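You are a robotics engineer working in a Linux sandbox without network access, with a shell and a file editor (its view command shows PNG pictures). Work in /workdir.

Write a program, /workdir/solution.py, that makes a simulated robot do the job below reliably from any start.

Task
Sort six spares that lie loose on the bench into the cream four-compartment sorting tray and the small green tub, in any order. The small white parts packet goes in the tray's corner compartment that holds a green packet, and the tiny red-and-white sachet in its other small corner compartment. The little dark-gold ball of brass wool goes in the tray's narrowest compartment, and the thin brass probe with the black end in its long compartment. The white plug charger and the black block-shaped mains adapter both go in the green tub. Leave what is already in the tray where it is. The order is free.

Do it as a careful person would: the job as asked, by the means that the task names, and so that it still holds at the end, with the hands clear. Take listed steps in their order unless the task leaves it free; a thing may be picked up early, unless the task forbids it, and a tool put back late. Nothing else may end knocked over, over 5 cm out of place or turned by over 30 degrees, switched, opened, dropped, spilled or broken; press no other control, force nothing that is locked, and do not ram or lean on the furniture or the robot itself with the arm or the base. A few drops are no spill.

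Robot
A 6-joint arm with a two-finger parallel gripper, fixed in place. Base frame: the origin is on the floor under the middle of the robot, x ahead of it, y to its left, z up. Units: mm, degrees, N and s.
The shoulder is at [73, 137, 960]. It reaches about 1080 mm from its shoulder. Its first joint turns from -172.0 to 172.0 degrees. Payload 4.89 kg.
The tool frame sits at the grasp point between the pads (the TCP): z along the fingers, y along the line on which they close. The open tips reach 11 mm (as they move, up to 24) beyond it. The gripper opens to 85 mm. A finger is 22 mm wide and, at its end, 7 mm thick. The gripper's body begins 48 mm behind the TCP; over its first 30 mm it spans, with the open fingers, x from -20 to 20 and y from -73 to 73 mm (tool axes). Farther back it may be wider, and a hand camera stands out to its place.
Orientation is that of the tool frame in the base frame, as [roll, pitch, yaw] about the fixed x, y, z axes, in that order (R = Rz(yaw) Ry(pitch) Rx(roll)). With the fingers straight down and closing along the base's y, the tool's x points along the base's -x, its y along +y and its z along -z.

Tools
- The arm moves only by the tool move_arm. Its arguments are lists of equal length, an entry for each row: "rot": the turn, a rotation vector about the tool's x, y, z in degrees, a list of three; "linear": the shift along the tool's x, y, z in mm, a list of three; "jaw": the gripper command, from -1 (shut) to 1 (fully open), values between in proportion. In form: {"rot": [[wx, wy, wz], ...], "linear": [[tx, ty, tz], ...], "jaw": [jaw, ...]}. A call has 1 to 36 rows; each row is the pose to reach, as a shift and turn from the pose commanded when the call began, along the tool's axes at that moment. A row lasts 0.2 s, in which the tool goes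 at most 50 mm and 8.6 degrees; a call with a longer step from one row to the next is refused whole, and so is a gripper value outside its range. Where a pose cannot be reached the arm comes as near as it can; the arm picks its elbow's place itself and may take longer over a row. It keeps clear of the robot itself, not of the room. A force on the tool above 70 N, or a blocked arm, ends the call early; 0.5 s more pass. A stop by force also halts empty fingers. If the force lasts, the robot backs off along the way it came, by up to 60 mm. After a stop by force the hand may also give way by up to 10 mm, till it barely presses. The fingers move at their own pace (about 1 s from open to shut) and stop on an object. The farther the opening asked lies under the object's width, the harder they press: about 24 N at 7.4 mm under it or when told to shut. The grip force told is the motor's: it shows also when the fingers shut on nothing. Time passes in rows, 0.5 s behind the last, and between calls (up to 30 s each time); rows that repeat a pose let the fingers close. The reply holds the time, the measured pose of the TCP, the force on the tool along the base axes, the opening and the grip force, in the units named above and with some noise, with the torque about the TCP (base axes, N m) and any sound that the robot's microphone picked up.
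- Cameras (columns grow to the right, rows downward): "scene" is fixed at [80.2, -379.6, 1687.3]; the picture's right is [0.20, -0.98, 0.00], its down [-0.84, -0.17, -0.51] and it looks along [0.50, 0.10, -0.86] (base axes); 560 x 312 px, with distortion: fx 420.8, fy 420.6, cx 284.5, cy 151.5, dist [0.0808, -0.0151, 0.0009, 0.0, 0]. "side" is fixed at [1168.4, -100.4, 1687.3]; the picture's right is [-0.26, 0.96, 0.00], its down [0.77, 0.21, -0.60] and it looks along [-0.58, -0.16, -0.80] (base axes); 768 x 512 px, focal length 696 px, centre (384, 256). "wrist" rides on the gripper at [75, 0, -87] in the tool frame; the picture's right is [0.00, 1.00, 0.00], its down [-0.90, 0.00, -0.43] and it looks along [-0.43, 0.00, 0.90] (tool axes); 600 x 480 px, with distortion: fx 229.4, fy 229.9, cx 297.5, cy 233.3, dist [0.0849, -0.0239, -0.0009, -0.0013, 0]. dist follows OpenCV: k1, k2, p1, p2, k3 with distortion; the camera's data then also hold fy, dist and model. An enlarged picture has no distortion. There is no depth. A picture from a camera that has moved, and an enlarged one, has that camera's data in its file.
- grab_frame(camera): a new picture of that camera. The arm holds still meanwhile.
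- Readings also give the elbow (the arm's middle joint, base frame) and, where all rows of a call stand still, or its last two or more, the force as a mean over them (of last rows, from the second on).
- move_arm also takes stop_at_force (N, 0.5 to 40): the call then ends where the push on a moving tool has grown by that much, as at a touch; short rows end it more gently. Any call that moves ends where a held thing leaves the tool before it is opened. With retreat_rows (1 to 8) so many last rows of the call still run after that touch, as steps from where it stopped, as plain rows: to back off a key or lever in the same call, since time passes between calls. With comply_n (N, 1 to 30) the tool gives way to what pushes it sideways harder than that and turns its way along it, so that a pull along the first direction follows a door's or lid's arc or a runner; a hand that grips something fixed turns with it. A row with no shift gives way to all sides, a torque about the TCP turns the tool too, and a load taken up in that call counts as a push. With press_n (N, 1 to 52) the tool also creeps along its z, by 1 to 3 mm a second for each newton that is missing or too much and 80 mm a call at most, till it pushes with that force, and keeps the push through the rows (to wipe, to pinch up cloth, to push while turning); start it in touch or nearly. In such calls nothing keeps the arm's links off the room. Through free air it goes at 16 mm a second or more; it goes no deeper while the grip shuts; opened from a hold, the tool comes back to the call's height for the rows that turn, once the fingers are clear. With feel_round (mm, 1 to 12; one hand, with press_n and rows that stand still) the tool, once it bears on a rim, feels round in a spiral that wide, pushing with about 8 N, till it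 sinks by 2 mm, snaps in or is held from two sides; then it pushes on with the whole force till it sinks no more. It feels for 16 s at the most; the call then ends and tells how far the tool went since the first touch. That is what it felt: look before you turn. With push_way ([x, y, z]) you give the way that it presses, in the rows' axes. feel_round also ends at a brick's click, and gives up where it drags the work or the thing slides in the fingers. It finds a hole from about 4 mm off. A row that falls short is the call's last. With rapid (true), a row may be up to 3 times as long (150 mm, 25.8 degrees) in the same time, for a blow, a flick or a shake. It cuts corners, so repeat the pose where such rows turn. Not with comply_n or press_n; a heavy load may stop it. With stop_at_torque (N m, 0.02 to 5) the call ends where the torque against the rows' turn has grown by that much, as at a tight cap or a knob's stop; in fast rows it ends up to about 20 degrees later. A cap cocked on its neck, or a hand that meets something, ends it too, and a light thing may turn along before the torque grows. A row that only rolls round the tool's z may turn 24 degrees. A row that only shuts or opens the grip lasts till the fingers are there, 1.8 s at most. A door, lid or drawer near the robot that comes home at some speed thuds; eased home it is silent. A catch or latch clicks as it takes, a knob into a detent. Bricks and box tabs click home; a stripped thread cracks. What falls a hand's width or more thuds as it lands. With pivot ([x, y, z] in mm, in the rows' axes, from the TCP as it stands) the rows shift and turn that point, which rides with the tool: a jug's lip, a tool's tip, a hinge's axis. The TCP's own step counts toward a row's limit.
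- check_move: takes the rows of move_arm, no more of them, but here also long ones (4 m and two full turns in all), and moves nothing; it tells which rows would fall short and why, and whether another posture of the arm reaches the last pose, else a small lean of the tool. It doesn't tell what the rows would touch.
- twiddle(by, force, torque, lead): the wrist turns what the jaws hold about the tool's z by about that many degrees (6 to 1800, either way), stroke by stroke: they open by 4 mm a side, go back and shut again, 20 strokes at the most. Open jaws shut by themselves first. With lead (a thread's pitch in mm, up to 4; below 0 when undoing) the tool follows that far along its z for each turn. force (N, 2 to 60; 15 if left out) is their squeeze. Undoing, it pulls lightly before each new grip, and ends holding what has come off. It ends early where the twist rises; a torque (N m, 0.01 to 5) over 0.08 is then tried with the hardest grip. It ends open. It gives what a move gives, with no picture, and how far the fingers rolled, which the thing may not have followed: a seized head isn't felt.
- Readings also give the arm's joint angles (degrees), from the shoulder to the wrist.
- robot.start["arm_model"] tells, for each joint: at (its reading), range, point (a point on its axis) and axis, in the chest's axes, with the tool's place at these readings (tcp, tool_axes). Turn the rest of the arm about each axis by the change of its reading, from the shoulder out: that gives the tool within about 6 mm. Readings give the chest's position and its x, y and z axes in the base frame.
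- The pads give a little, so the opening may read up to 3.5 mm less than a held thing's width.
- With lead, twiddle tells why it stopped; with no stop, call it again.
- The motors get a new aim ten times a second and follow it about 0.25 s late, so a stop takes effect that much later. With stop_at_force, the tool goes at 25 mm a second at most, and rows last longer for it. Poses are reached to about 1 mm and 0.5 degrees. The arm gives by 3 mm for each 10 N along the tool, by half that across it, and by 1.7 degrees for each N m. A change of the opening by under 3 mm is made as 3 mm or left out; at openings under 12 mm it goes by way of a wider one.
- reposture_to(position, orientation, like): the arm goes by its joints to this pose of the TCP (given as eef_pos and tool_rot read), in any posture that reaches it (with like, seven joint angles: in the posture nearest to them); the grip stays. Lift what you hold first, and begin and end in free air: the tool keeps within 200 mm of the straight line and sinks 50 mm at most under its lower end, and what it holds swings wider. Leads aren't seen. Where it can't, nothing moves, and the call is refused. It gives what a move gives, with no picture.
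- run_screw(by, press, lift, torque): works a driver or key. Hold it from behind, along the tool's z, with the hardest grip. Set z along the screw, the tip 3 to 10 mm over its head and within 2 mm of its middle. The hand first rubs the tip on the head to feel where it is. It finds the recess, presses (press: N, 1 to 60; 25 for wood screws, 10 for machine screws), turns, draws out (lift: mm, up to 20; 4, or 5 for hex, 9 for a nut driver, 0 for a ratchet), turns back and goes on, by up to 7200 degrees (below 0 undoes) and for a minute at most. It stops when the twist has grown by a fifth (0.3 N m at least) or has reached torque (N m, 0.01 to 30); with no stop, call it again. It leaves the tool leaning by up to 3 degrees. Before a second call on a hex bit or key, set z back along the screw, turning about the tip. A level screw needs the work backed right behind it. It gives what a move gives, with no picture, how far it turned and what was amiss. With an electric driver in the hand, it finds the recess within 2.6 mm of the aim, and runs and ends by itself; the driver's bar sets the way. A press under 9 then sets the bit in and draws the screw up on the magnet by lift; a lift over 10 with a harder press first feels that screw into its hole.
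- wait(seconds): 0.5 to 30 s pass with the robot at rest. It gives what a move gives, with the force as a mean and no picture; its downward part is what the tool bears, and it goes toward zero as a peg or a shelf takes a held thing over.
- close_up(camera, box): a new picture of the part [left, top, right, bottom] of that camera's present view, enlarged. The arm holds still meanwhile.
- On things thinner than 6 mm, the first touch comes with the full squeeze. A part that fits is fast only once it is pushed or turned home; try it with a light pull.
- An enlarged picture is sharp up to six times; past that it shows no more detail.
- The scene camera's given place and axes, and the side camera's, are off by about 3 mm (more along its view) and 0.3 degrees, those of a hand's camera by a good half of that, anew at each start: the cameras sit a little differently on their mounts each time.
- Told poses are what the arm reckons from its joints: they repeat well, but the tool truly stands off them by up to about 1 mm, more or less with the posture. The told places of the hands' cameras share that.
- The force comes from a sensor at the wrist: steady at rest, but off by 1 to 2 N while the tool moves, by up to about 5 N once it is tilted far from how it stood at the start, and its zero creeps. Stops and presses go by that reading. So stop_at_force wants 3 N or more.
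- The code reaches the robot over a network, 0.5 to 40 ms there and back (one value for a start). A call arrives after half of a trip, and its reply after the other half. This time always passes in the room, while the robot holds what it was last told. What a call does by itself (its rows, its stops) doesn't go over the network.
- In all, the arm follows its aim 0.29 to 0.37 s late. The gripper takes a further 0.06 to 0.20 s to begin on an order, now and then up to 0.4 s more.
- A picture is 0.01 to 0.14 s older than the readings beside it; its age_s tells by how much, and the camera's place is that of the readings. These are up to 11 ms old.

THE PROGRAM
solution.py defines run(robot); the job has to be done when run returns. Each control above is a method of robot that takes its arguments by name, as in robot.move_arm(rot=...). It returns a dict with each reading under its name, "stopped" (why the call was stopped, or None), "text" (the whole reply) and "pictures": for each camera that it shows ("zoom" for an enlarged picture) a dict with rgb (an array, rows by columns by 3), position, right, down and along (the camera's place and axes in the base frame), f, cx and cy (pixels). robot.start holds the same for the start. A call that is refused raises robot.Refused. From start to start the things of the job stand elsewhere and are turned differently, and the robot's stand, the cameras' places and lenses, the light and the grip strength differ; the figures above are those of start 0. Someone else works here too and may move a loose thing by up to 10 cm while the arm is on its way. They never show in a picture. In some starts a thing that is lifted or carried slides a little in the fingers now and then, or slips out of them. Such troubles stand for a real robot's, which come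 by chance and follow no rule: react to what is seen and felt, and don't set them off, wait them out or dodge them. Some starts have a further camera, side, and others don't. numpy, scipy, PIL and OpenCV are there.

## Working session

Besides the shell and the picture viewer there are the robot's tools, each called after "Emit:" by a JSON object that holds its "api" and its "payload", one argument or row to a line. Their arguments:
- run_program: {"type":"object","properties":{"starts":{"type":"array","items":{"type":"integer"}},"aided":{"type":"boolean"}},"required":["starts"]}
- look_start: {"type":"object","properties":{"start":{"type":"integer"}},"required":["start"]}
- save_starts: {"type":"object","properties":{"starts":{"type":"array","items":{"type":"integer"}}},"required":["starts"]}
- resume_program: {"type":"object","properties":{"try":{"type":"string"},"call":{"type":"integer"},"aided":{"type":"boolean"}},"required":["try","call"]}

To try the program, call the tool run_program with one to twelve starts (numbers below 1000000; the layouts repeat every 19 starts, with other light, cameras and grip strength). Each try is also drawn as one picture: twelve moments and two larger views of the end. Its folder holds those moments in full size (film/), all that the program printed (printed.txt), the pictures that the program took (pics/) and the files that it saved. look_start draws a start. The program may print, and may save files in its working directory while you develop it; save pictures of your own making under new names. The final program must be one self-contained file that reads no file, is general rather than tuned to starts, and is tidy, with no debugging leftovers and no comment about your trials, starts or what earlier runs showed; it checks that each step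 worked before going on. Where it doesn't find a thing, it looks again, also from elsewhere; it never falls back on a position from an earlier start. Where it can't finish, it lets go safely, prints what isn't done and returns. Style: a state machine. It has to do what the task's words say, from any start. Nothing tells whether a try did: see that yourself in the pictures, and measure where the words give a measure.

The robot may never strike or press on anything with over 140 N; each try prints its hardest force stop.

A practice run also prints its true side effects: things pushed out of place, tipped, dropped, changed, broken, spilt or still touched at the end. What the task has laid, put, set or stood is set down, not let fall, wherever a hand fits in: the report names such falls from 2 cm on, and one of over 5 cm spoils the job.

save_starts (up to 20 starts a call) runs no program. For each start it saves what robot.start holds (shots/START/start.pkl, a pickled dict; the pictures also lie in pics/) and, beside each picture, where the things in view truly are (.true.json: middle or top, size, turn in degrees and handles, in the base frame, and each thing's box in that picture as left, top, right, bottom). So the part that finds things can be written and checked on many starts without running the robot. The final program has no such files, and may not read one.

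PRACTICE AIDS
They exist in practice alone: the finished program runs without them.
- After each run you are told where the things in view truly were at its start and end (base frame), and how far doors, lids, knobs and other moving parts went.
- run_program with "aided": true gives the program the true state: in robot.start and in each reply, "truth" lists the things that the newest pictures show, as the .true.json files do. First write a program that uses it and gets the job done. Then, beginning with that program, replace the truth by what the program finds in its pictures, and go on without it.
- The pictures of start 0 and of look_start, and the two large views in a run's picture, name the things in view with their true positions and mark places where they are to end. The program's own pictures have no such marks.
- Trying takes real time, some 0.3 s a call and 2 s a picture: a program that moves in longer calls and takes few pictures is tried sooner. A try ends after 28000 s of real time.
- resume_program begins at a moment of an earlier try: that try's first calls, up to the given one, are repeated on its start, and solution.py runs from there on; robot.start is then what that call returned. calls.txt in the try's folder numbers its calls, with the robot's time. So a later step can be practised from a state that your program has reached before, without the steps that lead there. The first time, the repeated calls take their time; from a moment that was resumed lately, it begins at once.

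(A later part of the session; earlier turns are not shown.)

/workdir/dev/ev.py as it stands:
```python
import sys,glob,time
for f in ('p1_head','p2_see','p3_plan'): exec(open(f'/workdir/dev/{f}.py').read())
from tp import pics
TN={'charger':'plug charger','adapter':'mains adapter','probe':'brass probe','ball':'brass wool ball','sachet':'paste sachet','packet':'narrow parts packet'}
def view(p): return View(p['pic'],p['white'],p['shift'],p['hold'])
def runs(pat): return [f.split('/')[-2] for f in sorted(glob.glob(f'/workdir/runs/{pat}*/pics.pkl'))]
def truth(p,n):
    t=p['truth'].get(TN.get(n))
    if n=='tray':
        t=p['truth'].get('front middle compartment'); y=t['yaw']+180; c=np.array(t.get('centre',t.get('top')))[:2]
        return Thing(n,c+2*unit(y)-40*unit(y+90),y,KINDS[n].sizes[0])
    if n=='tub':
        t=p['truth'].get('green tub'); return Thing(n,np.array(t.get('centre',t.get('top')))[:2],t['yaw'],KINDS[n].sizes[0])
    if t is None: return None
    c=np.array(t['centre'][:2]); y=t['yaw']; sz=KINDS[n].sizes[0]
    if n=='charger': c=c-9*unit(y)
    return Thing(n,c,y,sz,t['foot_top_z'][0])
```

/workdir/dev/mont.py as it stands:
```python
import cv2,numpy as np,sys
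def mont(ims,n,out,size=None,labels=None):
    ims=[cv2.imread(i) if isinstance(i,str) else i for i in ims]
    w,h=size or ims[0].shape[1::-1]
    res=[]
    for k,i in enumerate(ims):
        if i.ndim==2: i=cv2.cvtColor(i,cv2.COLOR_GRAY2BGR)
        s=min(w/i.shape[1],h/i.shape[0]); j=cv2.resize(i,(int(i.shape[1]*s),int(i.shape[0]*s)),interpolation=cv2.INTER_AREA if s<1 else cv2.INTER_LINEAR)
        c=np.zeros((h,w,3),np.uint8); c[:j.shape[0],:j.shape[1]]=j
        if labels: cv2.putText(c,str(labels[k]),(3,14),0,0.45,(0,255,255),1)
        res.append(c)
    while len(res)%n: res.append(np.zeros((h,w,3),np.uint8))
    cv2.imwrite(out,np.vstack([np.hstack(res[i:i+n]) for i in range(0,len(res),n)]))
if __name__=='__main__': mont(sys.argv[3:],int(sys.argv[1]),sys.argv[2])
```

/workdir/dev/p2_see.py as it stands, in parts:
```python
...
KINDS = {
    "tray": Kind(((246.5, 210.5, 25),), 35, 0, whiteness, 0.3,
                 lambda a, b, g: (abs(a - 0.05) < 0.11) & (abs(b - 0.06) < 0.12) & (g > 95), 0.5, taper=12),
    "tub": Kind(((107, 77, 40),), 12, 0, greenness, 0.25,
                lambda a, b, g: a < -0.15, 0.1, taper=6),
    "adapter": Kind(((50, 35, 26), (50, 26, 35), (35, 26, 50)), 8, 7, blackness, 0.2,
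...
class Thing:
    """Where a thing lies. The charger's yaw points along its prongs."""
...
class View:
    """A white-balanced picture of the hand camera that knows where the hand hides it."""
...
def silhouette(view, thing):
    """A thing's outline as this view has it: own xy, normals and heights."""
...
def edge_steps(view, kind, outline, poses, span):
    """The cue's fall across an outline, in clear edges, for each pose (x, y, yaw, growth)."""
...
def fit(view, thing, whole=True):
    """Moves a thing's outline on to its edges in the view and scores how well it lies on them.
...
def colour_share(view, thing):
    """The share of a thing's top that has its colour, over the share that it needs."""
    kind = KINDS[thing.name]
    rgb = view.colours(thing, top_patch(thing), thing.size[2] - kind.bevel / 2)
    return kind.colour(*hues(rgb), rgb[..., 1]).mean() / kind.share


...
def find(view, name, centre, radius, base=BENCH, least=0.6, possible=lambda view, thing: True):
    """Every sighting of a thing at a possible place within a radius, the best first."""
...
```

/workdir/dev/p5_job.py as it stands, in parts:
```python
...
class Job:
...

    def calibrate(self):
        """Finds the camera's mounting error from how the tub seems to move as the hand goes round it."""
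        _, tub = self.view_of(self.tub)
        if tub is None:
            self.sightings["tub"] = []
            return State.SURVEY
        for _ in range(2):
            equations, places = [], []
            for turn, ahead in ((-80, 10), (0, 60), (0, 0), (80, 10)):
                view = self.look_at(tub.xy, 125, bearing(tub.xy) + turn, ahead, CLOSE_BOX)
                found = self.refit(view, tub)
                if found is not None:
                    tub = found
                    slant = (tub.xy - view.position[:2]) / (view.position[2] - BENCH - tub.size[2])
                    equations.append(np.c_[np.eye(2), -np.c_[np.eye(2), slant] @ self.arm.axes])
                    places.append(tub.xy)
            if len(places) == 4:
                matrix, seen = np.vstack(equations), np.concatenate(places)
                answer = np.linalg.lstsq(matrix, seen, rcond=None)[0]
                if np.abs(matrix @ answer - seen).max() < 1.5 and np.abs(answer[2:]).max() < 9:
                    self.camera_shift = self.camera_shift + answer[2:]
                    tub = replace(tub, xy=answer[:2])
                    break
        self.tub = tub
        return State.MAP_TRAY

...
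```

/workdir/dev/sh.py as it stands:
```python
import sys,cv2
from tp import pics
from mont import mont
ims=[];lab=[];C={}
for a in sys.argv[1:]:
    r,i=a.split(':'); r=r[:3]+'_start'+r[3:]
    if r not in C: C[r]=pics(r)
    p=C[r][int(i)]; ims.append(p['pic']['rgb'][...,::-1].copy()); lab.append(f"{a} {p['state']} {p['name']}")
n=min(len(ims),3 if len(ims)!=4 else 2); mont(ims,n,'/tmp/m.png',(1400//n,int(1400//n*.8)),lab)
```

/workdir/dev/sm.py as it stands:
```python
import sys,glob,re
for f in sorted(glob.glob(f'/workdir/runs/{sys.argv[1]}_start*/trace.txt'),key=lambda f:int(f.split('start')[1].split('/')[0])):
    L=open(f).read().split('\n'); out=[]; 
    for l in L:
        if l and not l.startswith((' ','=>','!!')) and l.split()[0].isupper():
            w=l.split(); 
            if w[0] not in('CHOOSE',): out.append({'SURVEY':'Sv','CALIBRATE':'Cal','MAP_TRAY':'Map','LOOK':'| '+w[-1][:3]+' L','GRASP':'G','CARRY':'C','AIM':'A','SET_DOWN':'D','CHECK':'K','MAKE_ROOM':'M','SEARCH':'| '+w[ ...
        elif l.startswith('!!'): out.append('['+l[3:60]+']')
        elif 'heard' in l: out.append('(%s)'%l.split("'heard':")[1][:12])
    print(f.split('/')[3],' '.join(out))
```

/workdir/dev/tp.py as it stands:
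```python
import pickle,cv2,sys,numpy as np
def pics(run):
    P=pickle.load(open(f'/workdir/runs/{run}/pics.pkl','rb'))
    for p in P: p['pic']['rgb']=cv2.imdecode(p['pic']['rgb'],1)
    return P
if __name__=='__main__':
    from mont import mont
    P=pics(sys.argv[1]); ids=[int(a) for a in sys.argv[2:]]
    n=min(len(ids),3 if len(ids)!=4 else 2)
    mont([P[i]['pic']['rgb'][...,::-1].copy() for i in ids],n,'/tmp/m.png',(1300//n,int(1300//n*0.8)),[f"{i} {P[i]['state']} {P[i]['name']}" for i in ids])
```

Emit:
{"api": "run_program", "payload": {
  "starts": [6,7,8,9,10,11,12,13],
  "aided": true
}}

```text
start 6: the program ran to its end; ended at 320 s after 200 calls; force stops 0; side effects: none; picture: runs/013_start6/film.png
truly, at the start (base frame, mm): plug charger middle [396.0, -335.0, 762.0], turned -130.0 degrees; green tub top [742.0, -35.0, 752.0], turned -135.0 degrees; mains adapter middle [521.0, -25.0, 763.0], turned 169.0 degrees; brass wool ball middle [397.0, -261.0, 760.0], turned 85.0 degrees; front middle compartment top [625.0, -429.0, 752.0], turned -144.0 degrees; brass probe middle [619.0, -138.0, 754.0], turned -135.0 degrees; long back compartment top [684.0, -507.0, 752.0], turned -144.0 degrees; paste sachet middle [624.0, -242.0, 752.0], turned -168.0 degrees; front left compartment top [683.0, -388.0, 752.0], turned -144.0 degrees; narrow parts packet middle [443.0, -195.0, 759.0], turned 168.0 degrees; front right compartment top [569.0, -470.0, 752.0], turned -144.0 degrees; temperature up key middle [410.0, -628.0, 802.0], slid to -0.0 (shut 0.0, open 2.0); top storage box front latch middle [492.0, -716.0, 938.0], turned to 0.0 degrees (shut 0.0, open 80.0); middle storage box front latch middle [494.0, -696.0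, 906.0], turned to 0.0 degrees (shut 0.0, open 80.0); separator power switch middle [390.0, -649.0, 796.0], turned to -12.0 degrees (shut -12.0, open 12.0); temperature down key middle [410.0, -628.0, 786.0], slid to -0.0 (shut 0.0, open 2.0)
truly, at the end (base frame, mm): plug charger middle [740.0, -38.0, 774.0], turned 45.0 degrees; green tub top [745.0, -34.0, 752.0], turned -135.0 degrees; mains adapter middle [762.0, -13.0, 765.0], turned 135.0 degrees; brass wool ball middle [605.0, -413.0, 763.0], turned 151.0 degrees; front middle compartment top [625.0, -429.0, 752.0], turned -144.0 degrees; brass probe middle [647.0, -529.0, 756.0], turned -84.0 degrees; long back compartment top [684.0, -507.0, 752.0], turned -144.0 degrees; paste sachet middle [658.0, -384.0, 755.0], turned -136.0 degrees; front left compartment top [683.0, -388.0, 752.0], turned -144.0 degrees; narrow parts packet middle [554.0, -453.0, 761.0], turned 128.0 degrees; front right compartment top [569.0, -470.0, 752.0], turned -144.0 degrees; charging board middle [680.0, -508.0, 755.0], turned -125.0 degrees; sorting tray middle [651.0, -461.0, 762.0], turned -144.0 degrees; charging board middle [694.0, -503.0, 753.0], turned -52.0 degrees; camera cover middle [650.0, -452.0, 755.0], turned -53.0 degrees; camera cover middle [646.0, -451.0, 753.0], turned -46.0 degrees
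truly, parts that move: temperature up key slides from 0 (shut) to 2 (open) mm: -0 at the start, -0 to -0 on the way, -0 at the end; top storage box front latch turns from 0 (shut) to 80 (open) degrees: 0 at the start, 0 to 0 on the way, 0 at the end; middle storage box front latch turns from 0 (shut) to 80 (open) degrees: 0 at the start, 0 to 0 on the way, 0 at the end; separator power switch turns from -12 (shut) to 12 (open) degrees: -12 at the start, -12 to -12 on the way, -12 at the end; temperature down key slides from 0 (shut) to 2 (open) mm: -0 at the start, -0 to -0 on the way, -0 at the end; bottom storage box front latch turns from 0 (shut) to 80 (open) degrees: 0 at the start, 0 to 0 on the way, 0 at the end; top storage box lid turns from 0 (shut) to 170 (open) degrees: -0 at the start, -0 to -0 on the way, -0 at the end; middle storage box lid turns from 0 (shut) to 170 (open) degrees: -0 at the start, -0 to -0 on the way, -0 at the end
CARRY: Slipped ; all six spares are sorted

start 7: the program ran to its end; ended at 111 s after 94 calls; force stops 0; side effects: none; picture: runs/013_start7/film.png
truly, at the start (base frame, mm): plug charger middle [661.0, -254.0, 762.0], turned -127.0 degrees; green tub top [813.0, -35.0, 752.0], turned -135.0 degrees; mains adapter middle [656.0, -7.0, 763.0], turned -87.0 degrees; brass wool ball middle [490.0, -165.0, 760.0], turned 10.0 degrees; front middle compartment top [696.0, -429.0, 752.0], turned -144.0 degrees; brass probe middle [690.0, -138.0, 754.0], turned -135.0 degrees; long back compartment top [755.0, -507.0, 752.0], turned -144.0 degrees; paste sachet middle [740.0, -95.0, 752.0], turned -171.0 degrees; front left compartment top [753.0, -388.0, 752.0], turned -144.0 degrees; narrow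 parts packet middle [564.0, -105.0, 759.0], turned 95.0 degrees; front right compartment top [640.0, -470.0, 752.0], turned -144.0 degrees; temperature up key middle [481.0, -628.0, 802.0], slid to -0.0 (shut 0.0, open 2.0); separator power switch middle [460.0, -649.0, 796.0], turned to -12.0 degrees (shut -12.0, open 12.0); temperature down key middle [481.0, -628.0, 786.0], slid to -0.0 (shut 0.0, open 2.0); vacuum button middle [437.0, -673.0, 796.0], slid to -0.0 (shut 0.0, open 2.0); middle storage box front latch middle [565.0, -696.0, 906.0], turned to 0.0 degrees (shut 0.0, open 80.0)
truly, at the end (base frame, mm): plug charger middle [661.0, -254.0, 762.0], turned -127.0 degrees; green tub top [813.0, -35.0, 752.0], turned -135.0 degrees; mains adapter middle [656.0, -7.0, 763.0], turned -87.0 degrees; brass wool ball middle [490.0, -165.0, 760.0], turned 10.0 degrees; front middle compartment top [696.0, -429.0, 752.0], turned -144.0 degrees; brass probe middle [690.0, -138.0, 754.0], turned -135.0 degrees; long back compartment top [755.0, -507.0, 752.0], turned -144.0 degrees; paste sachet middle [740.0, -95.0, 752.0], turned -171.0 degrees; front left compartment top [753.0, -388.0, 752.0], turned -144.0 degrees; narrow parts packet middle [564.0, -105.0, 759.0], turned 95.0 degrees; front right compartment top [640.0, -470.0, 752.0], turned -144.0 degrees; front carton flap middle [998.0, -17.0, 839.0], turned to 172.0 degrees (shut 0.0, open 190.0); carton lid middle [1003.0, -155.0, 830.0], turned to 187.2 degrees (shut 0.0, open 200.0); good parts tub middle [813.0, -35.0, 770.0], turned -135.0 degrees; SIM tray middle [889.0, -162.0, 751.0], turned -75.0 degrees; SIM tray middle [876.0, -192.0, 755.0], turned -65.0 degrees
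truly, parts that move: temperature up key slides from 0 (shut) to 2 (open) mm: -0 at the start, -0 to -0 on the way, -0 at the end; separator power switch turns from -12 (shut) to 12 (open) degrees: -12 at the start, -12 to -12 on the way, -12 at the end; temperature down key slides from 0 (shut) to 2 (open) mm: -0 at the start, -0 to -0 on the way, -0 at the end; vacuum button slides from 0 (shut) to 2 (open) mm: -0 at the start, -0 to -0 on the way, -0 at the end; middle storage box front latch turns from 0 (shut) to 80 (open) degrees: 0 at the start, 0 to 0 on the way, 0 at the end; top storage box front latch turns from 0 (shut) to 80 (open) degrees: 0 at the start, 0 to 0 on the way, 0 at the end; bottom storage box front latch turns from 0 (shut) to 80 (open) degrees: 0 at the start, 0 to 0 on the way, 0 at the end; top storage box lid turns from 0 (shut) to 170 (open) degrees: -0 at the start, -0 to -0 on the way, -0 at the end
not done: adapter, charger, packet, sachet, probe, ball

start 8: the program ran to its end; ended at 381 s after 238 calls; force stops 0; side effects: none; picture: runs/013_start8/film.png
truly, at the start (base frame, mm): plug charger middle [523.0, -344.0, 762.0], turned -100.0 degrees; green tub top [849.0, -71.0, 752.0], turned -135.0 degrees; mains adapter middle [801.0, -2.0, 763.0], turned -16.0 degrees; brass wool ball middle [561.0, -439.0, 760.0], turned -15.0 degrees; front middle compartment top [731.0, -465.0, 752.0], turned -144.0 degrees; brass probe middle [726.0, -174.0, 754.0], turned -135.0 degrees; long back compartment top [790.0, -542.0, 752.0], turned -144.0 degrees; paste sachet middle [641.0, -223.0, 752.0], turned -120.0 degrees; front left compartment top [789.0, -423.0, 752.0], turned -144.0 degrees; narrow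 parts packet middle [536.0, -165.0, 759.0], turned -41.0 degrees; front right compartment top [675.0, -505.0, 752.0], turned -144.0 degrees; good parts tub middle [849.0, -71.0, 770.0], turned -135.0 degrees
truly, at the end (base frame, mm): plug charger middle [842.0, -78.0, 773.0], turned 46.0 degrees; green tub top [849.0, -71.0, 752.0], turned -135.0 degrees; mains adapter middle [867.0, -49.0, 765.0], turned -44.0 degrees; brass wool ball middle [711.0, -451.0, 763.0], turned 65.0 degrees; front middle compartment top [731.0, -465.0, 752.0], turned -144.0 degrees; brass probe middle [753.0, -566.0, 756.0], turned -84.0 degrees; long back compartment top [790.0, -542.0, 752.0], turned -144.0 degrees; paste sachet middle [766.0, -420.0, 755.0], turned 44.0 degrees; front left compartment top [789.0, -423.0, 752.0], turned -144.0 degrees; narrow parts packet middle [663.0, -491.0, 761.0], turned -54.0 degrees; front right compartment top [676.0, -505.0, 752.0], turned -144.0 degrees; sorting tray middle [757.0, -496.0, 762.0], turned -144.0 degrees; charging board middle [786.0, -543.0, 755.0], turned -125.0 degrees; camera cover middle [756.0, -487.0, 755.0], turned -53.0 degrees; charging board middle [800.0, -539.0, 753.0], turned -52.0 degrees; camera cover middle [752.0, -487.0, 753.0], turned -46.0 degrees
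truly, parts that move: middle storage box front latch turns from 0 (shut) to 80 (open) degrees: 0 at the start, 0 to 0 on the way, 0 at the end; top storage box front latch turns from 0 (shut) to 80 (open) degrees: 0 at the start, 0 to 0 on the way, 0 at the end; bottom storage box front latch turns from 0 (shut) to 80 (open) degrees: 0 at the start, 0 to 0 on the way, 0 at the end; temperature up key slides from 0 (shut) to 2 (open) mm: -0 at the start, -0 to -0 on the way, -0 at the end; temperature down key slides from 0 (shut) to 2 (open) mm: -0 at the start, -0 to -0 on the way, -0 at the end; top storage box lid turns from 0 (shut) to 170 (open) degrees: -0 at the start, -0 to -0 on the way, -0 at the end; front carton flap turns from 0 (shut) to 190 (open) degrees: 172 at the start, 172 to 172 on the way, 172 at the end; carton lid turns from 0 (shut) to 200 (open) degrees: 187.2 at the start, 187.2 to 187.2 on the way, 187.2 at the end
the fingers shut to 16.0 mm, not on the sachet; the fingers shut to 15.5 mm, not on the sachet; the fingers shut to 16.0 mm, not on the sachet; all six spares are sorted

start 9: the program ran to its end; ended at 108 s after 99 calls; force stops 0; side effects: none; picture: runs/013_start9/film.png
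truly, at the start (base frame, mm): plug charger middle [516.0, -368.0, 762.0], turned -125.0 degrees; green tub top [778.0, -71.0, 752.0], turned -135.0 degrees; mains adapter middle [733.0, 75.0, 763.0], turned 166.0 degrees; brass wool ball middle [528.0, -274.0, 760.0], turned -125.0 degrees; front middle compartment top [660.0, -465.0, 752.0], turned -144.0 degrees; brass probe middle [655.0, -174.0, 754.0], turned -135.0 degrees; long back compartment top [719.0, -542.0, 752.0], turned -144.0 degrees; paste sachet middle [737.0, -180.0, 752.0], turned 180.0 degrees; front left compartment top [718.0, -423.0, 752.0], turned -144.0 degrees; narrow parts packet middle [489.0, -117.0, 759.0], turned 20.0 degrees; front right compartment top [605.0, -505.0, 752.0], turned -144.0 degrees; SIM tray middle [719.0, -393.0, 755.0], turned -65.0 degrees; SIM tray middle [720.0, -411.0, 753.0], turned -63.0 degrees; SIM tray middle [730.0, -401.0, 755.0], turned -65.0 degrees
truly, at the end (base frame, mm): plug charger middle [516.0, -368.0, 762.0], turned -125.0 degrees; green tub top [778.0, -71.0, 752.0], turned -135.0 degrees; mains adapter middle [733.0, 75.0, 763.0], turned 166.0 degrees; brass wool ball middle [528.0, -274.0, 760.0], turned -125.0 degrees; front middle compartment top [660.0, -465.0, 752.0], turned -144.0 degrees; brass probe middle [655.0, -174.0, 754.0], turned -135.0 degrees; long back compartment top [719.0, -542.0, 752.0], turned -144.0 degrees; paste sachet middle [737.0, -180.0, 752.0], turned 180.0 degrees; front left compartment top [718.0, -423.0, 752.0], turned -144.0 degrees; narrow parts packet middle [489.0, -117.0, 759.0], turned 20.0 degrees; front right compartment top [605.0, -505.0, 752.0], turned -144.0 degrees; carton lid middle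 [968.0, -191.0, 830.0], turned to 187.2 degrees (shut 0.0, open 200.0); front carton flap middle [963.0, -52.0, 839.0], turned to 172.0 degrees (shut 0.0, open 190.0); good parts tub middle [778.0, -71.0, 770.0], turned -135.0 degrees; SIM tray middle [853.0, -197.0, 751.0], turned -75.0 degrees; SIM tray middle [840.0, -227.0, 755.0], turned -65.0 degrees
truly, parts that move: top storage box front latch turns from 0 (shut) to 80 (open) degrees: 0 at the start, 0 to 0 on the way, 0 at the end; middle storage box front latch turns from 0 (shut) to 80 (open) degrees: 0 at the start, 0 to 0 on the way, 0 at the end; bottom storage box front latch turns from 0 (shut) to 80 (open) degrees: 0 at the start, 0 to 0 on the way, 0 at the end; top storage box lid turns from 0 (shut) to 170 (open) degrees: -0 at the start, -0 to -0 on the way, -0 at the end; middle storage box lid turns from 0 (shut) to 170 (open) degrees: -0 at the start, -0 to -0 on the way, -0 at the end; front carton flap turns from 0 (shut) to 190 (open) degrees: 172 at the start, 172 to 172 on the way, 172 at the end; carton lid turns from 0 (shut) to 200 (open) degrees: 187.2 at the start, 187.2 to 187.2 on the way, 187.2 at the end; top storage box back latch turns from 0 (shut) to 80 (open) degrees: 0 at the start, 0 to 0 on the way, 0 at the end
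not done: adapter, charger, packet, sachet, probe, ball

start 10: the program ran to its end; ended at 334 s after 212 calls; force stops 0; side effects: none; picture: runs/013_start10/film.png
truly, at the start (base frame, mm): plug charger middle [643.0, -170.0, 762.0], turned -76.0 degrees; green tub top [813.0, -35.0, 752.0], turned -135.0 degrees; mains adapter middle [754.0, 113.0, 763.0], turned 162.0 degrees; brass wool ball middle [509.0, -382.0, 760.0], turned -97.0 degrees; front middle compartment top [696.0, -429.0, 752.0], turned -144.0 degrees; brass probe middle [690.0, -138.0, 754.0], turned -135.0 degrees; long back compartment top [755.0, -507.0, 752.0], turned -144.0 degrees; paste sachet middle [402.0, -252.0, 752.0], turned -77.0 degrees; front left compartment top [753.0, -388.0, 752.0], turned -144.0 degrees; narrow parts packet middle [699.0, -235.0, 759.0], turned 9.0 degrees; front right compartment top [640.0, -470.0, 752.0], turned -144.0 degrees; vacuum button middle [437.0, -673.0, 796.0], slid to -0.0 (shut 0.0, open 2.0); separator power switch middle [460.0, -649.0, 796.0], turned to -12.0 degrees (shut -12.0, open 12.0); temperature up key middle [481.0, -628.0, 802.0], slid to -0.0 (shut 0.0, open 2.0); temperature down key middle [481.0, -628.0, 786.0], slid to -0.0 (shut 0.0, open 2.0); top storage box front latch middle [563.0, -716.0, 938.0], turned to 0.0 degrees (shut 0.0, open 80.0)
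truly, at the end (base frame, mm): plug charger middle [809.0, -40.0, 773.0], turned 45.0 degrees; green tub top [814.0, -34.0, 752.0], turned -135.0 degrees; mains adapter middle [835.0, -15.0, 765.0], turned 136.0 degrees; brass wool ball middle [677.0, -414.0, 763.0], turned -30.0 degrees; front middle compartment top [696.0, -429.0, 752.0], turned -144.0 degrees; brass probe middle [717.0, -529.0, 756.0], turned -84.0 degrees; long back compartment top [755.0, -507.0, 752.0], turned -144.0 degrees; paste sachet middle [731.0, -385.0, 755.0], turned 43.0 degrees; front left compartment top [753.0, -388.0, 752.0], turned -144.0 degrees; narrow parts packet middle [626.0, -454.0, 761.0], turned -54.0 degrees; front right compartment top [640.0, -470.0, 752.0], turned -144.0 degrees; charging board middle [751.0, -508.0, 755.0], turned -125.0 degrees; sorting tray middle [721.0, -461.0, 762.0], turned -144.0 degrees; charging board middle [765.0, -503.0, 753.0], turned -52.0 degrees; camera cover middle [720.0, -452.0, 755.0], turned -53.0 degrees; camera cover middle [717.0, -451.0, 753.0], turned -46.0 degrees
truly, parts that move: vacuum button slides from 0 (shut) to 2 (open) mm: -0 at the start, -0 to -0 on the way, -0 at the end; separator power switch turns from -12 (shut) to 12 (open) degrees: -12 at the start, -12 to -12 on the way, -12 at the end; temperature up key slides from 0 (shut) to 2 (open) mm: -0 at the start, -0 to -0 on the way, -0 at the end; temperature down key slides from 0 (shut) to 2 (open) mm: -0 at the start, -0 to -0 on the way, -0 at the end; top storage box front latch turns from 0 (shut) to 80 (open) degrees: 0 at the start, 0 to 0 on the way, 0 at the end; middle storage box front latch turns from 0 (shut) to 80 (open) degrees: 0 at the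 start, 0 to 0 on the way, 0 at the end; bottom storage box front latch turns from 0 (shut) to 80 (open) degrees: 0 at the start, 0 to 0 on the way, 0 at the end; top storage box lid turns from 0 (shut) to 170 (open) degrees: -0 at the start, -0 to -0 on the way, -0 at the end
the fingers shut to 0.0 mm, not on the probe; CARRY: Slipped ; all six spares are sorted

start 11: the program ran to its end; ended at 276 s after 174 calls; force stops 0; side effects: none; picture: runs/013_start11/film.png
truly, at the start (base frame, mm): plug charger middle [550.0, -56.0, 762.0], turned -21.0 degrees; green tub top [813.0, -35.0, 752.0], turned -135.0 degrees; mains adapter middle [493.0, -125.0, 763.0], turned -124.0 degrees; brass wool ball middle [571.0, -330.0, 760.0], turned -22.0 degrees; front middle compartment top [696.0, -429.0, 752.0], turned -144.0 degrees; brass probe middle [690.0, -138.0, 754.0], turned -135.0 degrees; long back compartment top [755.0, -507.0, 752.0], turned -144.0 degrees; paste sachet middle [740.0, -134.0, 752.0], turned 180.0 degrees; front left compartment top [753.0, -388.0, 752.0], turned -144.0 degrees; narrow parts packet middle [397.0, -240.0, 759.0], turned -7.0 degrees; front right compartment top [640.0, -470.0, 752.0], turned -144.0 degrees; vacuum button middle [437.0, -673.0, 796.0], slid to -0.0 (shut 0.0, open 2.0)
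truly, at the end (base frame, mm): plug charger middle [806.0, -41.0, 773.0], turned 45.0 degrees; green tub top [813.0, -35.0, 752.0], turned -135.0 degrees; mains adapter middle [832.0, -14.0, 765.0], turned 135.0 degrees; brass wool ball middle [676.0, -414.0, 763.0], turned 44.0 degrees; front middle compartment top [696.0, -429.0, 752.0], turned -144.0 degrees; brass probe middle [719.0, -530.0, 756.0], turned -84.0 degrees; long back compartment top [755.0, -507.0, 752.0], turned -144.0 degrees; paste sachet middle [729.0, -385.0, 755.0], turned -136.0 degrees; front left compartment top [753.0, -388.0, 752.0], turned -144.0 degrees; narrow parts packet middle [626.0, -456.0, 761.0], turned -54.0 degrees; front right compartment top [640.0, -470.0, 752.0], turned -144.0 degrees; charging board middle [751.0, -508.0, 755.0], turned -125.0 degrees; sorting tray middle [721.0, -461.0, 762.0], turned -144.0 degrees; charging board middle [765.0, -503.0, 753.0], turned -52.0 degrees; camera cover middle [720.0, -452.0, 755.0], turned -53.0 degrees; camera cover middle [717.0, -451.0, 753.0], turned -46.0 degrees
truly, parts that move: vacuum button slides from 0 (shut) to 2 (open) mm: -0 at the start, -0 to -0 on the way, -0 at the end; top storage box front latch turns from 0 (shut) to 80 (open) degrees: 0 at the start, 0 to 0 on the way, 0 at the end; middle storage box front latch turns from 0 (shut) to 80 (open) degrees: 0 at the start, 0 to 0 on the way, 0 at the end; bottom storage box front latch turns from 0 (shut) to 80 (open) degrees: 0 at the start, 0 to 0 on the way, 0 at the end; top storage box back latch turns from 0 (shut) to 80 (open) degrees: 0 at the start, 0 to 0 on the way, 0 at the end; temperature up key slides from 0 (shut) to 2 (open) mm: -0 at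 the start, -0 to -0 on the way, -0 at the end; temperature down key slides from 0 (shut) to 2 (open) mm: -0 at the start, -0 to -0 on the way, -0 at the end; separator power switch turns from -12 (shut) to 12 (open) degrees: -12 at the start, -12 to -12 on the way, -12 at the end
all six spares are sorted

start 12: the program ran to its end; ended at 297 s after 193 calls; force stops 0; side effects: none; picture: runs/013_start12/film.png
truly, at the start (base frame, mm): plug charger middle [614.0, 2.0, 762.0], turned -174.0 degrees; green tub top [849.0, 0.0, 752.0], turned -135.0 degrees; mains adapter middle [562.0, -81.0, 763.0], turned -19.0 degrees; brass wool ball middle [480.0, -117.0, 760.0], turned -56.0 degrees; front middle compartment top [731.0, -394.0, 752.0], turned -144.0 degrees; brass probe middle [726.0, -103.0, 754.0], turned -135.0 degrees; long back compartment top [790.0, -471.0, 752.0], turned -144.0 degrees; paste sachet middle [583.0, -295.0, 752.0], turned -18.0 degrees; front left compartment top [789.0, -352.0, 752.0], turned -144.0 degrees; narrow parts packet middle [548.0, -172.0, 759.0], turned -90.0 degrees; front right compartment top [675.0, -435.0, 752.0], turned -144.0 degrees
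truly, at the end (base frame, mm): plug charger middle [844.0, -4.0, 774.0], turned 45.0 degrees; green tub top [849.0, 0.0, 752.0], turned -135.0 degrees; mains adapter middle [868.0, 21.0, 765.0], turned -44.0 degrees; brass wool ball middle [714.0, -380.0, 763.0], turned -9.0 degrees; front middle compartment top [731.0, -394.0, 752.0], turned -144.0 degrees; brass probe middle [755.0, -486.0, 757.0], turned 136.0 degrees; long back compartment top [790.0, -471.0, 752.0], turned -144.0 degrees; paste sachet middle [764.0, -351.0, 755.0], turned 43.0 degrees; front left compartment top [789.0, -352.0, 752.0], turned -144.0 degrees; narrow parts packet middle [662.0, -419.0, 761.0], turned -54.0 degrees; front right compartment top [675.0, -435.0, 752.0], turned -144.0 degrees; charging board middle [786.0, -472.0, 755.0], turned -125.0 degrees; charging board middle [800.0, -468.0, 753.0], turned -52.0 degrees; sorting tray middle [757.0, -426.0, 762.0], turned -144.0 degrees; camera cover middle [756.0, -417.0, 755.0], turned -53.0 degrees; camera cover middle [752.0, -416.0, 753.0], turned -46.0 degrees
truly, parts that move: front carton flap turns from 0 (shut) to 190 (open) degrees: 172 at the start, 172 to 172 on the way, 172 at the end; carton lid turns from 0 (shut) to 200 (open) degrees: 187.2 at the start, 187.2 to 187.2 on the way, 187.2 at the end
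the fingers shut to 0.0 mm, not on the probe; all six spares are sorted

start 13: the program ran to its end; ended at 277 s after 174 calls; force stops 0; side effects: none; picture: runs/013_start13/film.png
truly, at the start (base frame, mm): plug charger middle [414.0, -261.0, 762.0], turned 114.0 degrees; green tub top [813.0, -35.0, 752.0], turned -135.0 degrees; mains adapter middle [735.0, 117.0, 763.0], turned 131.0 degrees; brass wool ball middle [511.0, -325.0, 760.0], turned -77.0 degrees; front middle compartment top [696.0, -429.0, 752.0], turned -144.0 degrees; brass probe middle [690.0, -138.0, 754.0], turned -135.0 degrees; long back compartment top [755.0, -507.0, 752.0], turned -144.0 degrees; paste sachet middle [477.0, -146.0, 752.0], turned -117.0 degrees; front left compartment top [753.0, -388.0, 752.0], turned -144.0 degrees; narrow parts packet middle [567.0, -129.0, 759.0], turned -22.0 degrees; front right compartment top [640.0, -470.0, 752.0], turned -144.0 degrees
truly, at the end (base frame, mm): plug charger middle [807.0, -42.0, 773.0], turned 46.0 degrees; green tub top [814.0, -35.0, 752.0], turned -134.0 degrees; mains adapter middle [833.0, -15.0, 765.0], turned 136.0 degrees; brass wool ball middle [676.0, -415.0, 763.0], turned -11.0 degrees; front middle compartment top [696.0, -429.0, 752.0], turned -144.0 degrees; brass probe middle [717.0, -529.0, 756.0], turned -84.0 degrees; long back compartment top [755.0, -507.0, 752.0], turned -144.0 degrees; paste sachet middle [722.0, -374.0, 756.0], turned 36.0 degrees; front left compartment top [753.0, -388.0, 752.0], turned -144.0 degrees; narrow parts packet middle [629.0, -448.0, 761.0], turned -54.0 degrees; front right compartment top [640.0, -470.0, 752.0], turned -144.0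 degrees; charging board middle [751.0, -508.0, 755.0], turned -125.0 degrees; charging board middle [765.0, -503.0, 753.0], turned -52.0 degrees; sorting tray middle [721.0, -461.0, 762.0], turned -144.0 degrees; camera cover middle [720.0, -452.0, 755.0], turned -53.0 degrees; camera cover middle [717.0, -451.0, 753.0], turned -46.0 degrees
truly, parts that move: front carton flap turns from 0 (shut) to 190 (open) degrees: 172 at the start, 172 to 172 on the way, 172 at the end; carton lid turns from 0 (shut) to 200 (open) degrees: 187.2 at the start, 187.2 to 187.2 on the way, 187.2 at the end
the fingers shut to 0.0 mm, not on the charger; all six spares are sorted
```

```bash
cd /workdir; python3 dev/sm.py 013; grep -v "^  " runs/013_start7/trace.txt | cut -c1-420; grep -v "^  " runs/013_start9/trace.txt | cut -c1-420
```

```text
013_start6 Sv Cal Map | ada L G C [CARRY: Slipped ] RECOVER | ada SEARCH | ada L G C A D K M K | cha L G C A D K | pac L G C A D K | sac L G C A D K | pro L G C A D K | bal L G C A D K FINAL_CHECK FINISH [all six spares are sorted]
013_start7 Sv Cal Sv Cal Sv Cal Sv FINISH [not done: adapter, charger, packet, sachet, probe, ball]
013_start8 Sv Cal Map | ada L G C A D K M K | cha L G C A D K | pac L G C A D K | sac L G [the fingers shut to 16.0 mm, not on the sachet] | sac L G [the fingers shut to 15.5 mm, not on the sachet] | pro L G C A D K | bal L G C A D K | sac L G [the fingers shut to 16.0 mm, not on the sachet] | sac L G C A D K FINAL_CHECK FINISH [all six spares are sorted]
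013_start9 Sv Cal Sv Cal Sv Cal Sv FINISH [not done: adapter, charger, packet, sachet, probe, ball]
013_start10 Sv Cal Map | ada L G C A D K M K | cha L G C A D K | pac L G C A D K | sac L G C A D K | pro L G [the fingers shut to 0.0 mm, not on the probe] | pro L G C [CARRY: Slipped ] RECOVER | pro SEARCH | bal L G C A D K | pro L G C A D K FINAL_CHECK FINISH [all six spares are sorted]
013_start11 Sv Cal Map | ada L G C A D K M K | cha L G C A D K | pac L G C A D K | sac L G C A D K | pro L G C A D K | bal L G C A D K FINAL_CHECK FINISH [all six spares are sorted]
013_start12 Sv Cal Map | ada L G C A D K M K | cha L G C A D K | pac L G C A D K | sac L G C A D K | pro L G [the fingers shut to 0.0 mm, not on the probe] | pro L G C A D K | bal L G C A D K FINAL_CHECK FINISH [all six spares are sorted]
013_start13 Sv Cal Map | ada L G C A D K M K | cha L G [the fingers shut to 0.0 mm, not on the charger] | cha L G C A D K | pac L G C A D K | sac L G C A D K | pro L G C A D K | bal L G C A D K FINAL_CHECK FINISH [all six spares are sorted]
SURVEY None
=> tray(722.8,-457.8,y36,h25,b750,s0.98) tub(813.5,-35.6,y225,h40,b750,s0.88) adapter(658.0,-1.6,y94,h26,b750,s0.92) charger(665.1,-247.0,y234,h24,b750,s1.00) packet(564.2,-101.8,y95,h17,b750,s1.00) sachet(739.5,-94.4,y10,h5,b750,s0.99) probe(692.8,-141.2,y135,h8,b750,s1.00) ball(488.4,-163.8,y-28,h21,b750,s1.00) [cpu 10.1]
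CALIBRATE None
=> [0. 0. 0.] tub(813.5,-35.6,y225,h40,b750,s0.88) [cpu 1.7]
SURVEY None
=> tray(722.8,-457.8,y36,h25,b750,s0.98) tub(813.2,-33.5,y224,h40,b750,s0.96) adapter(654.2,-5.9,y93,h26,b750,s0.98) charger(665.4,-248.4,y234,h24,b750,s1.00) packet(564.2,-101.8,y95,h17,b750,s1.00) sachet(739.7,-96.2,y10,h5,b750,s1.00) probe(693.3,-143.0,y135,h8,b750,s1.00) ball(488.4,-163.8,y-28,h21,b750,s1.00) [cpu 3.8]
CALIBRATE None
=> [0. 0. 0.] tub(813.2,-33.5,y224,h40,b750,s0.96) [cpu 1.4]
SURVEY None
=> tray(722.8,-457.8,y36,h25,b750,s0.98) tub(814.8,-29.8,y45,h40,b750,s0.77) adapter(654.2,-5.9,y93,h26,b750,s0.98) charger(665.4,-248.4,y234,h24,b750,s1.00) packet(564.2,-101.8,y95,h17,b750,s1.00) sachet(739.3,-93.2,y10,h5,b750,s1.00) probe(693.3,-143.0,y135,h8,b750,s1.00) probe(827.9,-312.0,y172,h8,b750,s0.51) ball(488.4,-163.8,y-28,h21,b750,s1.00) [cpu 5.7]
CALIBRATE None
=> [0. 0. 0.] tub(814.8,-29.8,y45,h40,b750,s0.77) [cpu 1.5]
SURVEY None
=> tray(722.8,-457.8,y36,h25,b750,s0.98) tub:none adapter(654.2,-5.9,y93,h26,b750,s0.98) charger(665.4,-248.4,y234,h24,b750,s1.00) packet(564.2,-101.8,y95,h17,b750,s1.00) sachet(739.3,-93.2,y10,h5,b750,s1.00) probe(693.3,-143.0,y135,h8,b750,s1.00) probe(827.9,-312.0,y172,h8,b750,s0.51) ball(488.4,-163.8,y-28,h21,b750,s1.00) [cpu 0.0]
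FINISH None
!! not done: adapter, charger, packet, sachet, probe, ball
SURVEY None
=> tray(689.4,-493.9,y36,h25,b750,s1.00) tub(781.5,-66.5,y45,h40,b750,s0.98) adapter(733.4,79.4,y-13,h26,b750,s0.97) charger(523.3,-360.1,y234,h24,b750,s1.00) packet(490.4,-115.1,y21,h17,b750,s1.00) sachet(737.9,-178.9,y0,h5,b750,s0.99) probe(659.1,-176.5,y135,h8,b750,s1.00) ball(530.8,-273.3,y12,h21,b750,s1.00) [cpu 8.5]
CALIBRATE None
=> [0. 0. 0.] tub(781.5,-66.5,y45,h40,b750,s0.98) [cpu 1.3]
SURVEY None
=> tray(689.4,-493.9,y36,h25,b750,s1.00) tub(778.9,-71.7,y224,h40,b750,s0.92) adapter(732.8,78.5,y166,h26,b750,s0.98) charger(523.3,-360.1,y234,h24,b750,s1.00) packet(490.4,-115.1,y21,h17,b750,s1.00) sachet(737.3,-180.0,y0,h5,b750,s1.00) probe(658.5,-177.4,y135,h8,b750,s1.00) ball(530.8,-273.3,y12,h21,b750,s1.00) [cpu 5.1]
CALIBRATE None
=> [0. 0. 0.] tub(778.9,-71.7,y224,h40,b750,s0.92) [cpu 1.4]
SURVEY None
=> tray(689.4,-493.9,y36,h25,b750,s1.00) tub(778.6,-69.6,y225,h40,b750,s0.99) adapter(732.8,78.5,y166,h26,b750,s0.98) charger(523.3,-360.1,y234,h24,b750,s1.00) packet(490.4,-115.1,y21,h17,b750,s1.00) sachet(738.4,-177.7,y-1,h5,b750,s1.00) probe(658.5,-177.4,y135,h8,b750,s1.00) probe(793.3,-347.5,y171,h8,b750,s0.56) ball(530.8,-273.3,y12,h21,b750,s1.00) [cpu 5.5]
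CALIBRATE None
=> [0. 0. 0.] tub(778.6,-69.6,y225,h40,b750,s0.99) [cpu 1.5]
SURVEY None
=> tray(689.4,-493.9,y36,h25,b750,s1.00) tub:none adapter(732.8,78.5,y166,h26,b750,s0.98) charger(523.3,-360.1,y234,h24,b750,s1.00) packet(490.4,-115.1,y21,h17,b750,s1.00) sachet(738.4,-177.7,y-1,h5,b750,s1.00) probe(658.5,-177.4,y135,h8,b750,s1.00) probe(793.3,-347.5,y171,h8,b750,s0.56) ball(530.8,-273.3,y12,h21,b750,s1.00) [cpu 0.0]
FINISH None
!! not done: adapter, charger, packet, sachet, probe, ball
```

```bash
cd /workdir; sed -n 1,45p runs/013_start7/trace.txt | cut -c1-150; cd dev; python3 sh.py 0137:4 0137:5 0137:6 0139:3 0139:4 0139:5
```

```text
SURVEY None
  1 t1 mv2 [308.1, -399.5, 1060.0] g85.2/0.0N F[-0.8, -0.4, 0.2]  
  2 check every row is in reach
  3 t4 mv13 [738.5, -199.4, 1079.1] g85.2/0.0N F[-0.5, -0.1, 0.6]  
  4 pic 0
  5 check every row is in reach
  6 t12 mv8 [640.1, -420.1, 1080.3] g85.2/0.1N F[0.2, -0.4, 1.1]  
  7 pic 1
  8 t16 mv7 [465.3, -302.3, 1080.3] g85.2/0.1N F[-0.5, 0.3, 0.5]  
  9 pic 2
  10 t19 mv6 [535.8, -145.7, 1081.2] g85.2/0.1N F[-0.6, -0.6, 0.8]  
  11 pic 3
  12 check every row is in reach
  13 t23 mv13 [489.6, -587.8, 1081.2] g85.2/0.1N F[0.6, -0.3, 0.6]  
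  14 pic 4
  15 check every row is in reach
  16 t29 mv18 [764.7, 24.5, 1079.7] g85.2/0.0N F[0.2, 0.3, 0.5]  
  17 pic 5
=> tray(722.8,-457.8,y36,h25,b750,s0.98) tub(813.5,-35.6,y225,h40,b750,s0.88) adapter(658.0,-1.6,y94,h26,b750,s0.92) charger(665.1,-247.0,y234,h24,b75
CALIBRATE None
  18 check every row is in reach
  19 t31 mv10 [852.6, -75.0, 865.2] g85.2/0.0N F[-0.9, 0.0, 0.7]  
  20 pic 6
  21 check every row is in reach
  22 t34 mv8 [855.2, 29.6, 1080.4] g85.2/0.1N F[-0.4, 0.5, 0.6]  
  23 pic 7
  24 check every row is in reach
  25 t37 mv8 [841.8, -63.0, 864.8] g85.2/0.0N F[-1.0, 0.3, 0.7]  
  26 pic 8
  27 check every row is in reach
  28 t39 mv8 [818.1, -35.1, 1079.6] g85.2/0.1N F[-0.5, 0.5, 0.0]  
  29 pic 9
  30 check every row is in reach
  31 t42 mv8 [829.7, -52.1, 864.9] g85.2/0.0N F[-0.5, 0.1, 1.2]  
  32 pic 10
  33 check every row is in reach
  34 t44 mv7 [850.0, -103.7, 1080.3] g85.2/0.0N F[-0.6, -0.1, 0.4]  
  35 pic 11
=> [0. 0. 0.] tub(813.5,-35.6,y225,h40,b750,s0.88) [cpu 1.7]
SURVEY None
  36 check every row is in reach
  37 t46 mv4 [758.8, -95.3, 1080.0] g85.2/0.1N F[-0.3, -0.5, 0.6]  
  38 pic 12
=> tray(722.8,-457.8,y36,h25,b750,s0.98) tub(813.2,-33.5,y224,h40,b750,s0.96) adapter(654.2,-5.9,y93,h26,b750,s0.98) charger(665.4,-248.4,y234,h24,b75
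CALIBRATE None
```

View /tmp/m.png

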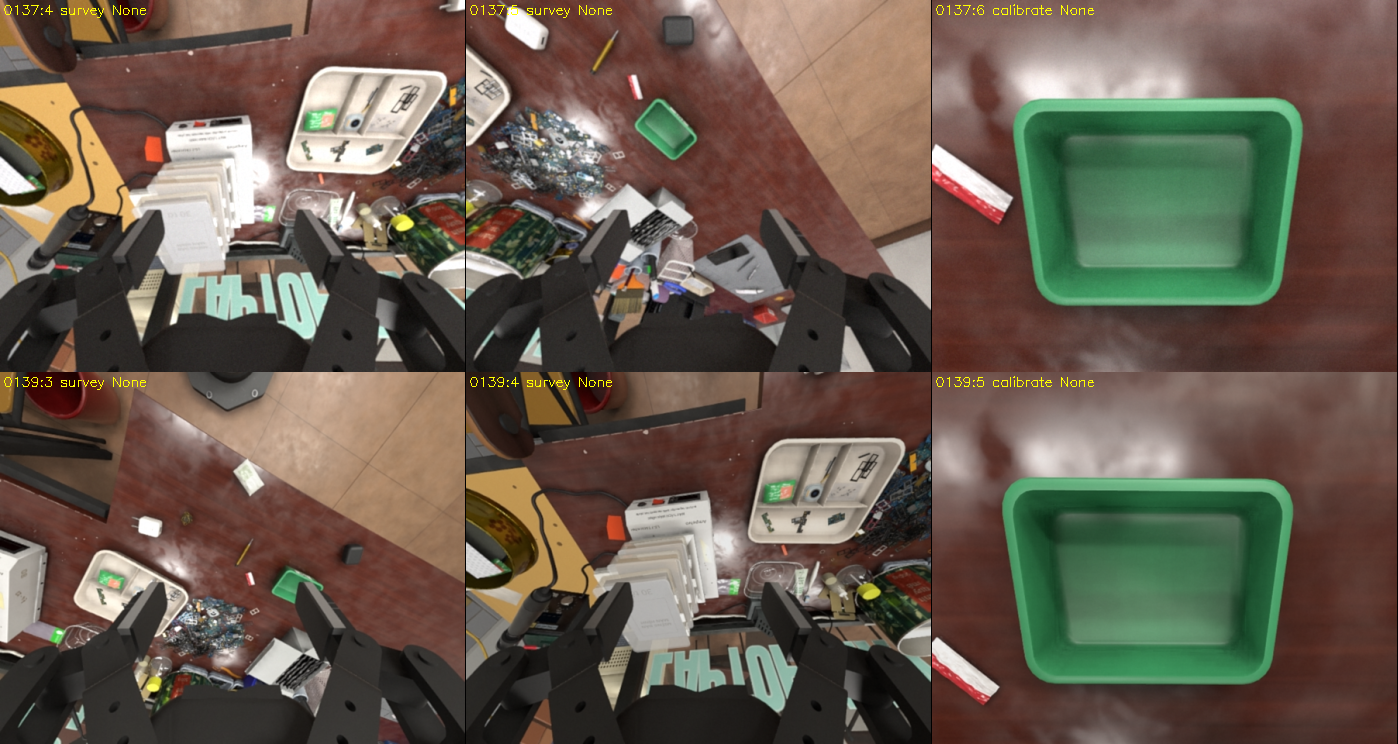

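```bash
cd /workdir/dev; OMP_NUM_THREADS=1 python3 - <<'E'
from ev import *
for r,i,t in (('013_start7',6,(813.5,-35.6,225)),('013_start9',5,(781.5,-66.5,45)),('013_start6',None,None)):
    P=pics(r)
    if i is None:
        i=[k for k,p in enumerate(P) if p['state']=='calibrate'][0]; t=(742,-35,45)
    p=P[i]; v=view(p); T=Thing('tub',np.array(t[:2],float),t[2],KINDS['tub'].sizes[0])
    f=fit(v,T,False); print(r,f, v.position, p['pose'][0], p['white'])
    print(find(v,'tub',T.xy,130), colour_share(v,f))
    o=silhouette(v,f); st,seen=edge_steps(v,KINDS['tub'],o,np.array([[*f.xy,f.yaw,0]]),1.6); print(st.round(1)[0]); 
    for g in (-3,-2,-1,0,1,2,3): print(g,np.median(edge_steps(v,KINDS['tub'],o,np.array([[*f.xy,f.yaw,g]]),1.)[0][0],1).round(1))
E
```

```text
013_start7 Thing(name='tub', xy=array([812.4, -33.7]), yaw=226.2851389797327, size=(107, 77, 40), base=750.0, score=0.6061457395553589) [799.3 -21.5 952.8] [852.6 -75.  865.2] [1.01539601 1.         0.9740082 ]
[] 10.0
[[ 0.   0.   0.   0.   0.  -0.   0.   0.   0.   0.   0.   0.   0.  -0.
   0.   0. ]
 [ 0.1  0.4  0.5  0.5  0.5  0.4  0.5  0.5  0.5  0.6  0.5  0.5  0.4  0.3
   0.   0. ]
 [ 0.   1.8  2.9  2.4  2.3  2.2  1.8  1.5  1.4  1.   0.7  0.7  0.5  0.3
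   0.1 -0.2]
 [-0.1  0.8  0.9  0.5  0.4  0.2  0.2  0.4  0.3  0.4  0.6  0.5  0.4  0.3
   0.1  0. ]]
-3 [0. 0. 0. 0.]
-2 [0.  0.  0.  0.5]
-1 [0.  0.3 0.  0.3]
0 [0.  0.2 0.  0. ]
1 [0.  0.2 2.8 0.8]
2 [0.  0.7 3.5 1.9]
3 [1.5 2.5 0.8 1.5]
013_start9 Thing(name='tub', xy=array([779.9, -68.9]), yaw=46.285138979732686, size=(107, 77, 40), base=750.0, score=0.618335485458374) [767.1 -52.1 951.3] [ 819.5 -104.9  863.8] [1.01151007 1.         0.95644388]
[] 10.0
[[ 0.2  2.8  3.5  3.4  3.   3.   2.5  2.   1.7  1.3  1.1  0.8  0.5  0.3
   0.1 -0.2]
 [-0.3  0.4  0.5  0.2  0.   0.1  0.2  0.4  0.6  0.6  0.5  0.4  0.2  0.1
   0.   0. ]
 [ 0.   0.   0.   0.   0.   0.   0.   0.   0.   0.   0.   0.   0.   0.
   0.   0. ]
 [ 0.1  0.3  0.7  0.3  0.3  0.3  0.3  0.3  0.3  0.4  0.4  0.3  0.3  0.2
   0.   0. ]]
-3 [0. 0. 0. 0.]
-2 [0.  0.5 0.  0. ]
-1 [0.  0.3 0.  0.3]
0 [0.1 0.1 0.  0.1]
1 [3.2 0.2 0.  0.1]
2 [3.5 1.9 0.  1.1]
3 [0.4 2.  0.5 2.7]
013_start6 Thing(name='tub', xy=array([740.9, -34.1]), yaw=45.32128474493317, size=(107, 77, 40), base=750.0, score=0.9933938980102539) [727.1 -21.5 950.1] [780.2 -75.5 862.6] [1.00791439 1.         0.98339576]
[] 10.0
[[3.6 3.6 3.6 3.6 3.6 3.6 3.6 3.6 3.6 3.6 3.6 3.6 3.6 3.6 3.6 3.4]
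 [3.  3.  2.9 2.9 2.5 2.6 2.2 2.  2.  2.  2.1 2.2 2.1 2.2 2.4 2.6]
 [3.1 3.6 3.6 3.6 3.6 3.6 3.6 3.6 3.6 3.6 3.6 3.6 3.6 3.6 3.6 3.6]
 [3.4 3.  2.4 2.3 2.2 2.3 2.2 2.2 2.5 2.6 2.7 3.  3.4 3.5 3.5 3.5]]
-3 [0.  0.5 0.  0.3]
-2 [0.  0.4 0.  0.5]
-1 [0.  0.1 0.3 0.1]
0 [2.9 1.  3.2 1.4]
1 [3.6 2.4 3.3 2.7]
2 [0.7 1.4 0.4 1.5]
3 [0. 0. 0. 0.]
```

```bash
cd /workdir/dev; OMP_NUM_THREADS=1 python3 - <<'E'
from ev import *
for r in runs('013')+runs('010'):
    P=pics(r); i=[k for k,p in enumerate(P) if p['state']=='calibrate'][0]; p=P[i]
    T=p['truth']; print(r,T.get('good parts tub',{}).get('size'),T['plug charger']['size'],round(p['pic']['f'],1),[l for l in open(f'../runs/{r}/trace.txt') if l.startswith('=> [') and 'tub(' in l][0][:22], end=' ')
    t=truth(p,'tub'); best=[]
    for dz in range(-10,11):
        v=View(p['pic'],p['white'],np.array([0,0,dz]),False); f=fit(v,t,False); o=silhouette(v,f)
        st,seen=edge_steps(v,KINDS['tub'],o,np.array([[*f.xy,f.yaw,0]]),0.7); best.append(st.mean())
    print('dz',np.argmax(best)-10,round(max(best),1))
E
```

```text
013_start10 [107.0, 77.0, 40.0] [62.0, 36.0, 24.0] 472.8 => [-0.1 -1.5 -0.9] tu dz -4 2.7
013_start11 [107.0, 77.0, 40.0] [62.0, 36.0, 24.0] 472.8 => [ 2.1  0.2 -0.7] tu dz -5 2.7
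013_start12 [107.0, 77.0, 40.0] [62.0, 36.0, 24.0] 472.8 => [ 0.   0.1 -2.4] tu dz -5 2.7
013_start13 [107.0, 77.0, 40.0] [62.0, 36.0, 24.0] 472.8 => [-0.6 -0.3 -2.2] tu dz -4 2.7
013_start6 [107.0, 77.0, 40.0] [62.0, 36.0, 24.0] 472.8 => [-0.9  0.5 -4.2] tu dz -2 2.7
013_start7 [107.0, 77.0, 40.0] [62.0, 36.0, 24.0] 472.8 => [0. 0. 0.] tub(813. dz -9 2.7
013_start8 [107.0, 77.0, 40.0] [62.0, 36.0, 24.0] 472.8 => [ 0.7 -0.5 -1.1] tu dz -5 2.7
013_start9 [107.0, 77.0, 40.0] [62.0, 36.0, 24.0] 472.8 => [0. 0. 0.] tub(781. dz -9 2.8
010_start0 [107.0, 77.0, 40.0] [62.0, 36.0, 24.0] 472.8 => [-0.6  1.1  0.2] tu dz -5 2.8
010_start1 [107.0, 77.0, 40.0] [62.0, 36.0, 24.0] 472.8 => [ 2.  -0.9 -1.8] tu dz -4 2.7
010_start2 [107.0, 77.0, 40.0] [62.0, 36.0, 24.0] 472.8 => [ 0.8  1.1 -1.3] tu dz -5 2.6
010_start3 [107.0, 77.0, 40.0] [62.0, 36.0, 24.0] 472.8 => [-1.3  0.  -0.5] tu dz -5 2.7
010_start4 [107.0, 77.0, 40.0] [62.0, 36.0, 24.0] 472.8 => [ 0.3  0.2 -3.3] tu dz -4 2.7
010_start5 [107.0, 77.0, 40.0] [62.0, 36.0, 24.0] 472.8 => [ 1.1 -1.1 -4. ] tu dz -2 2.6
```

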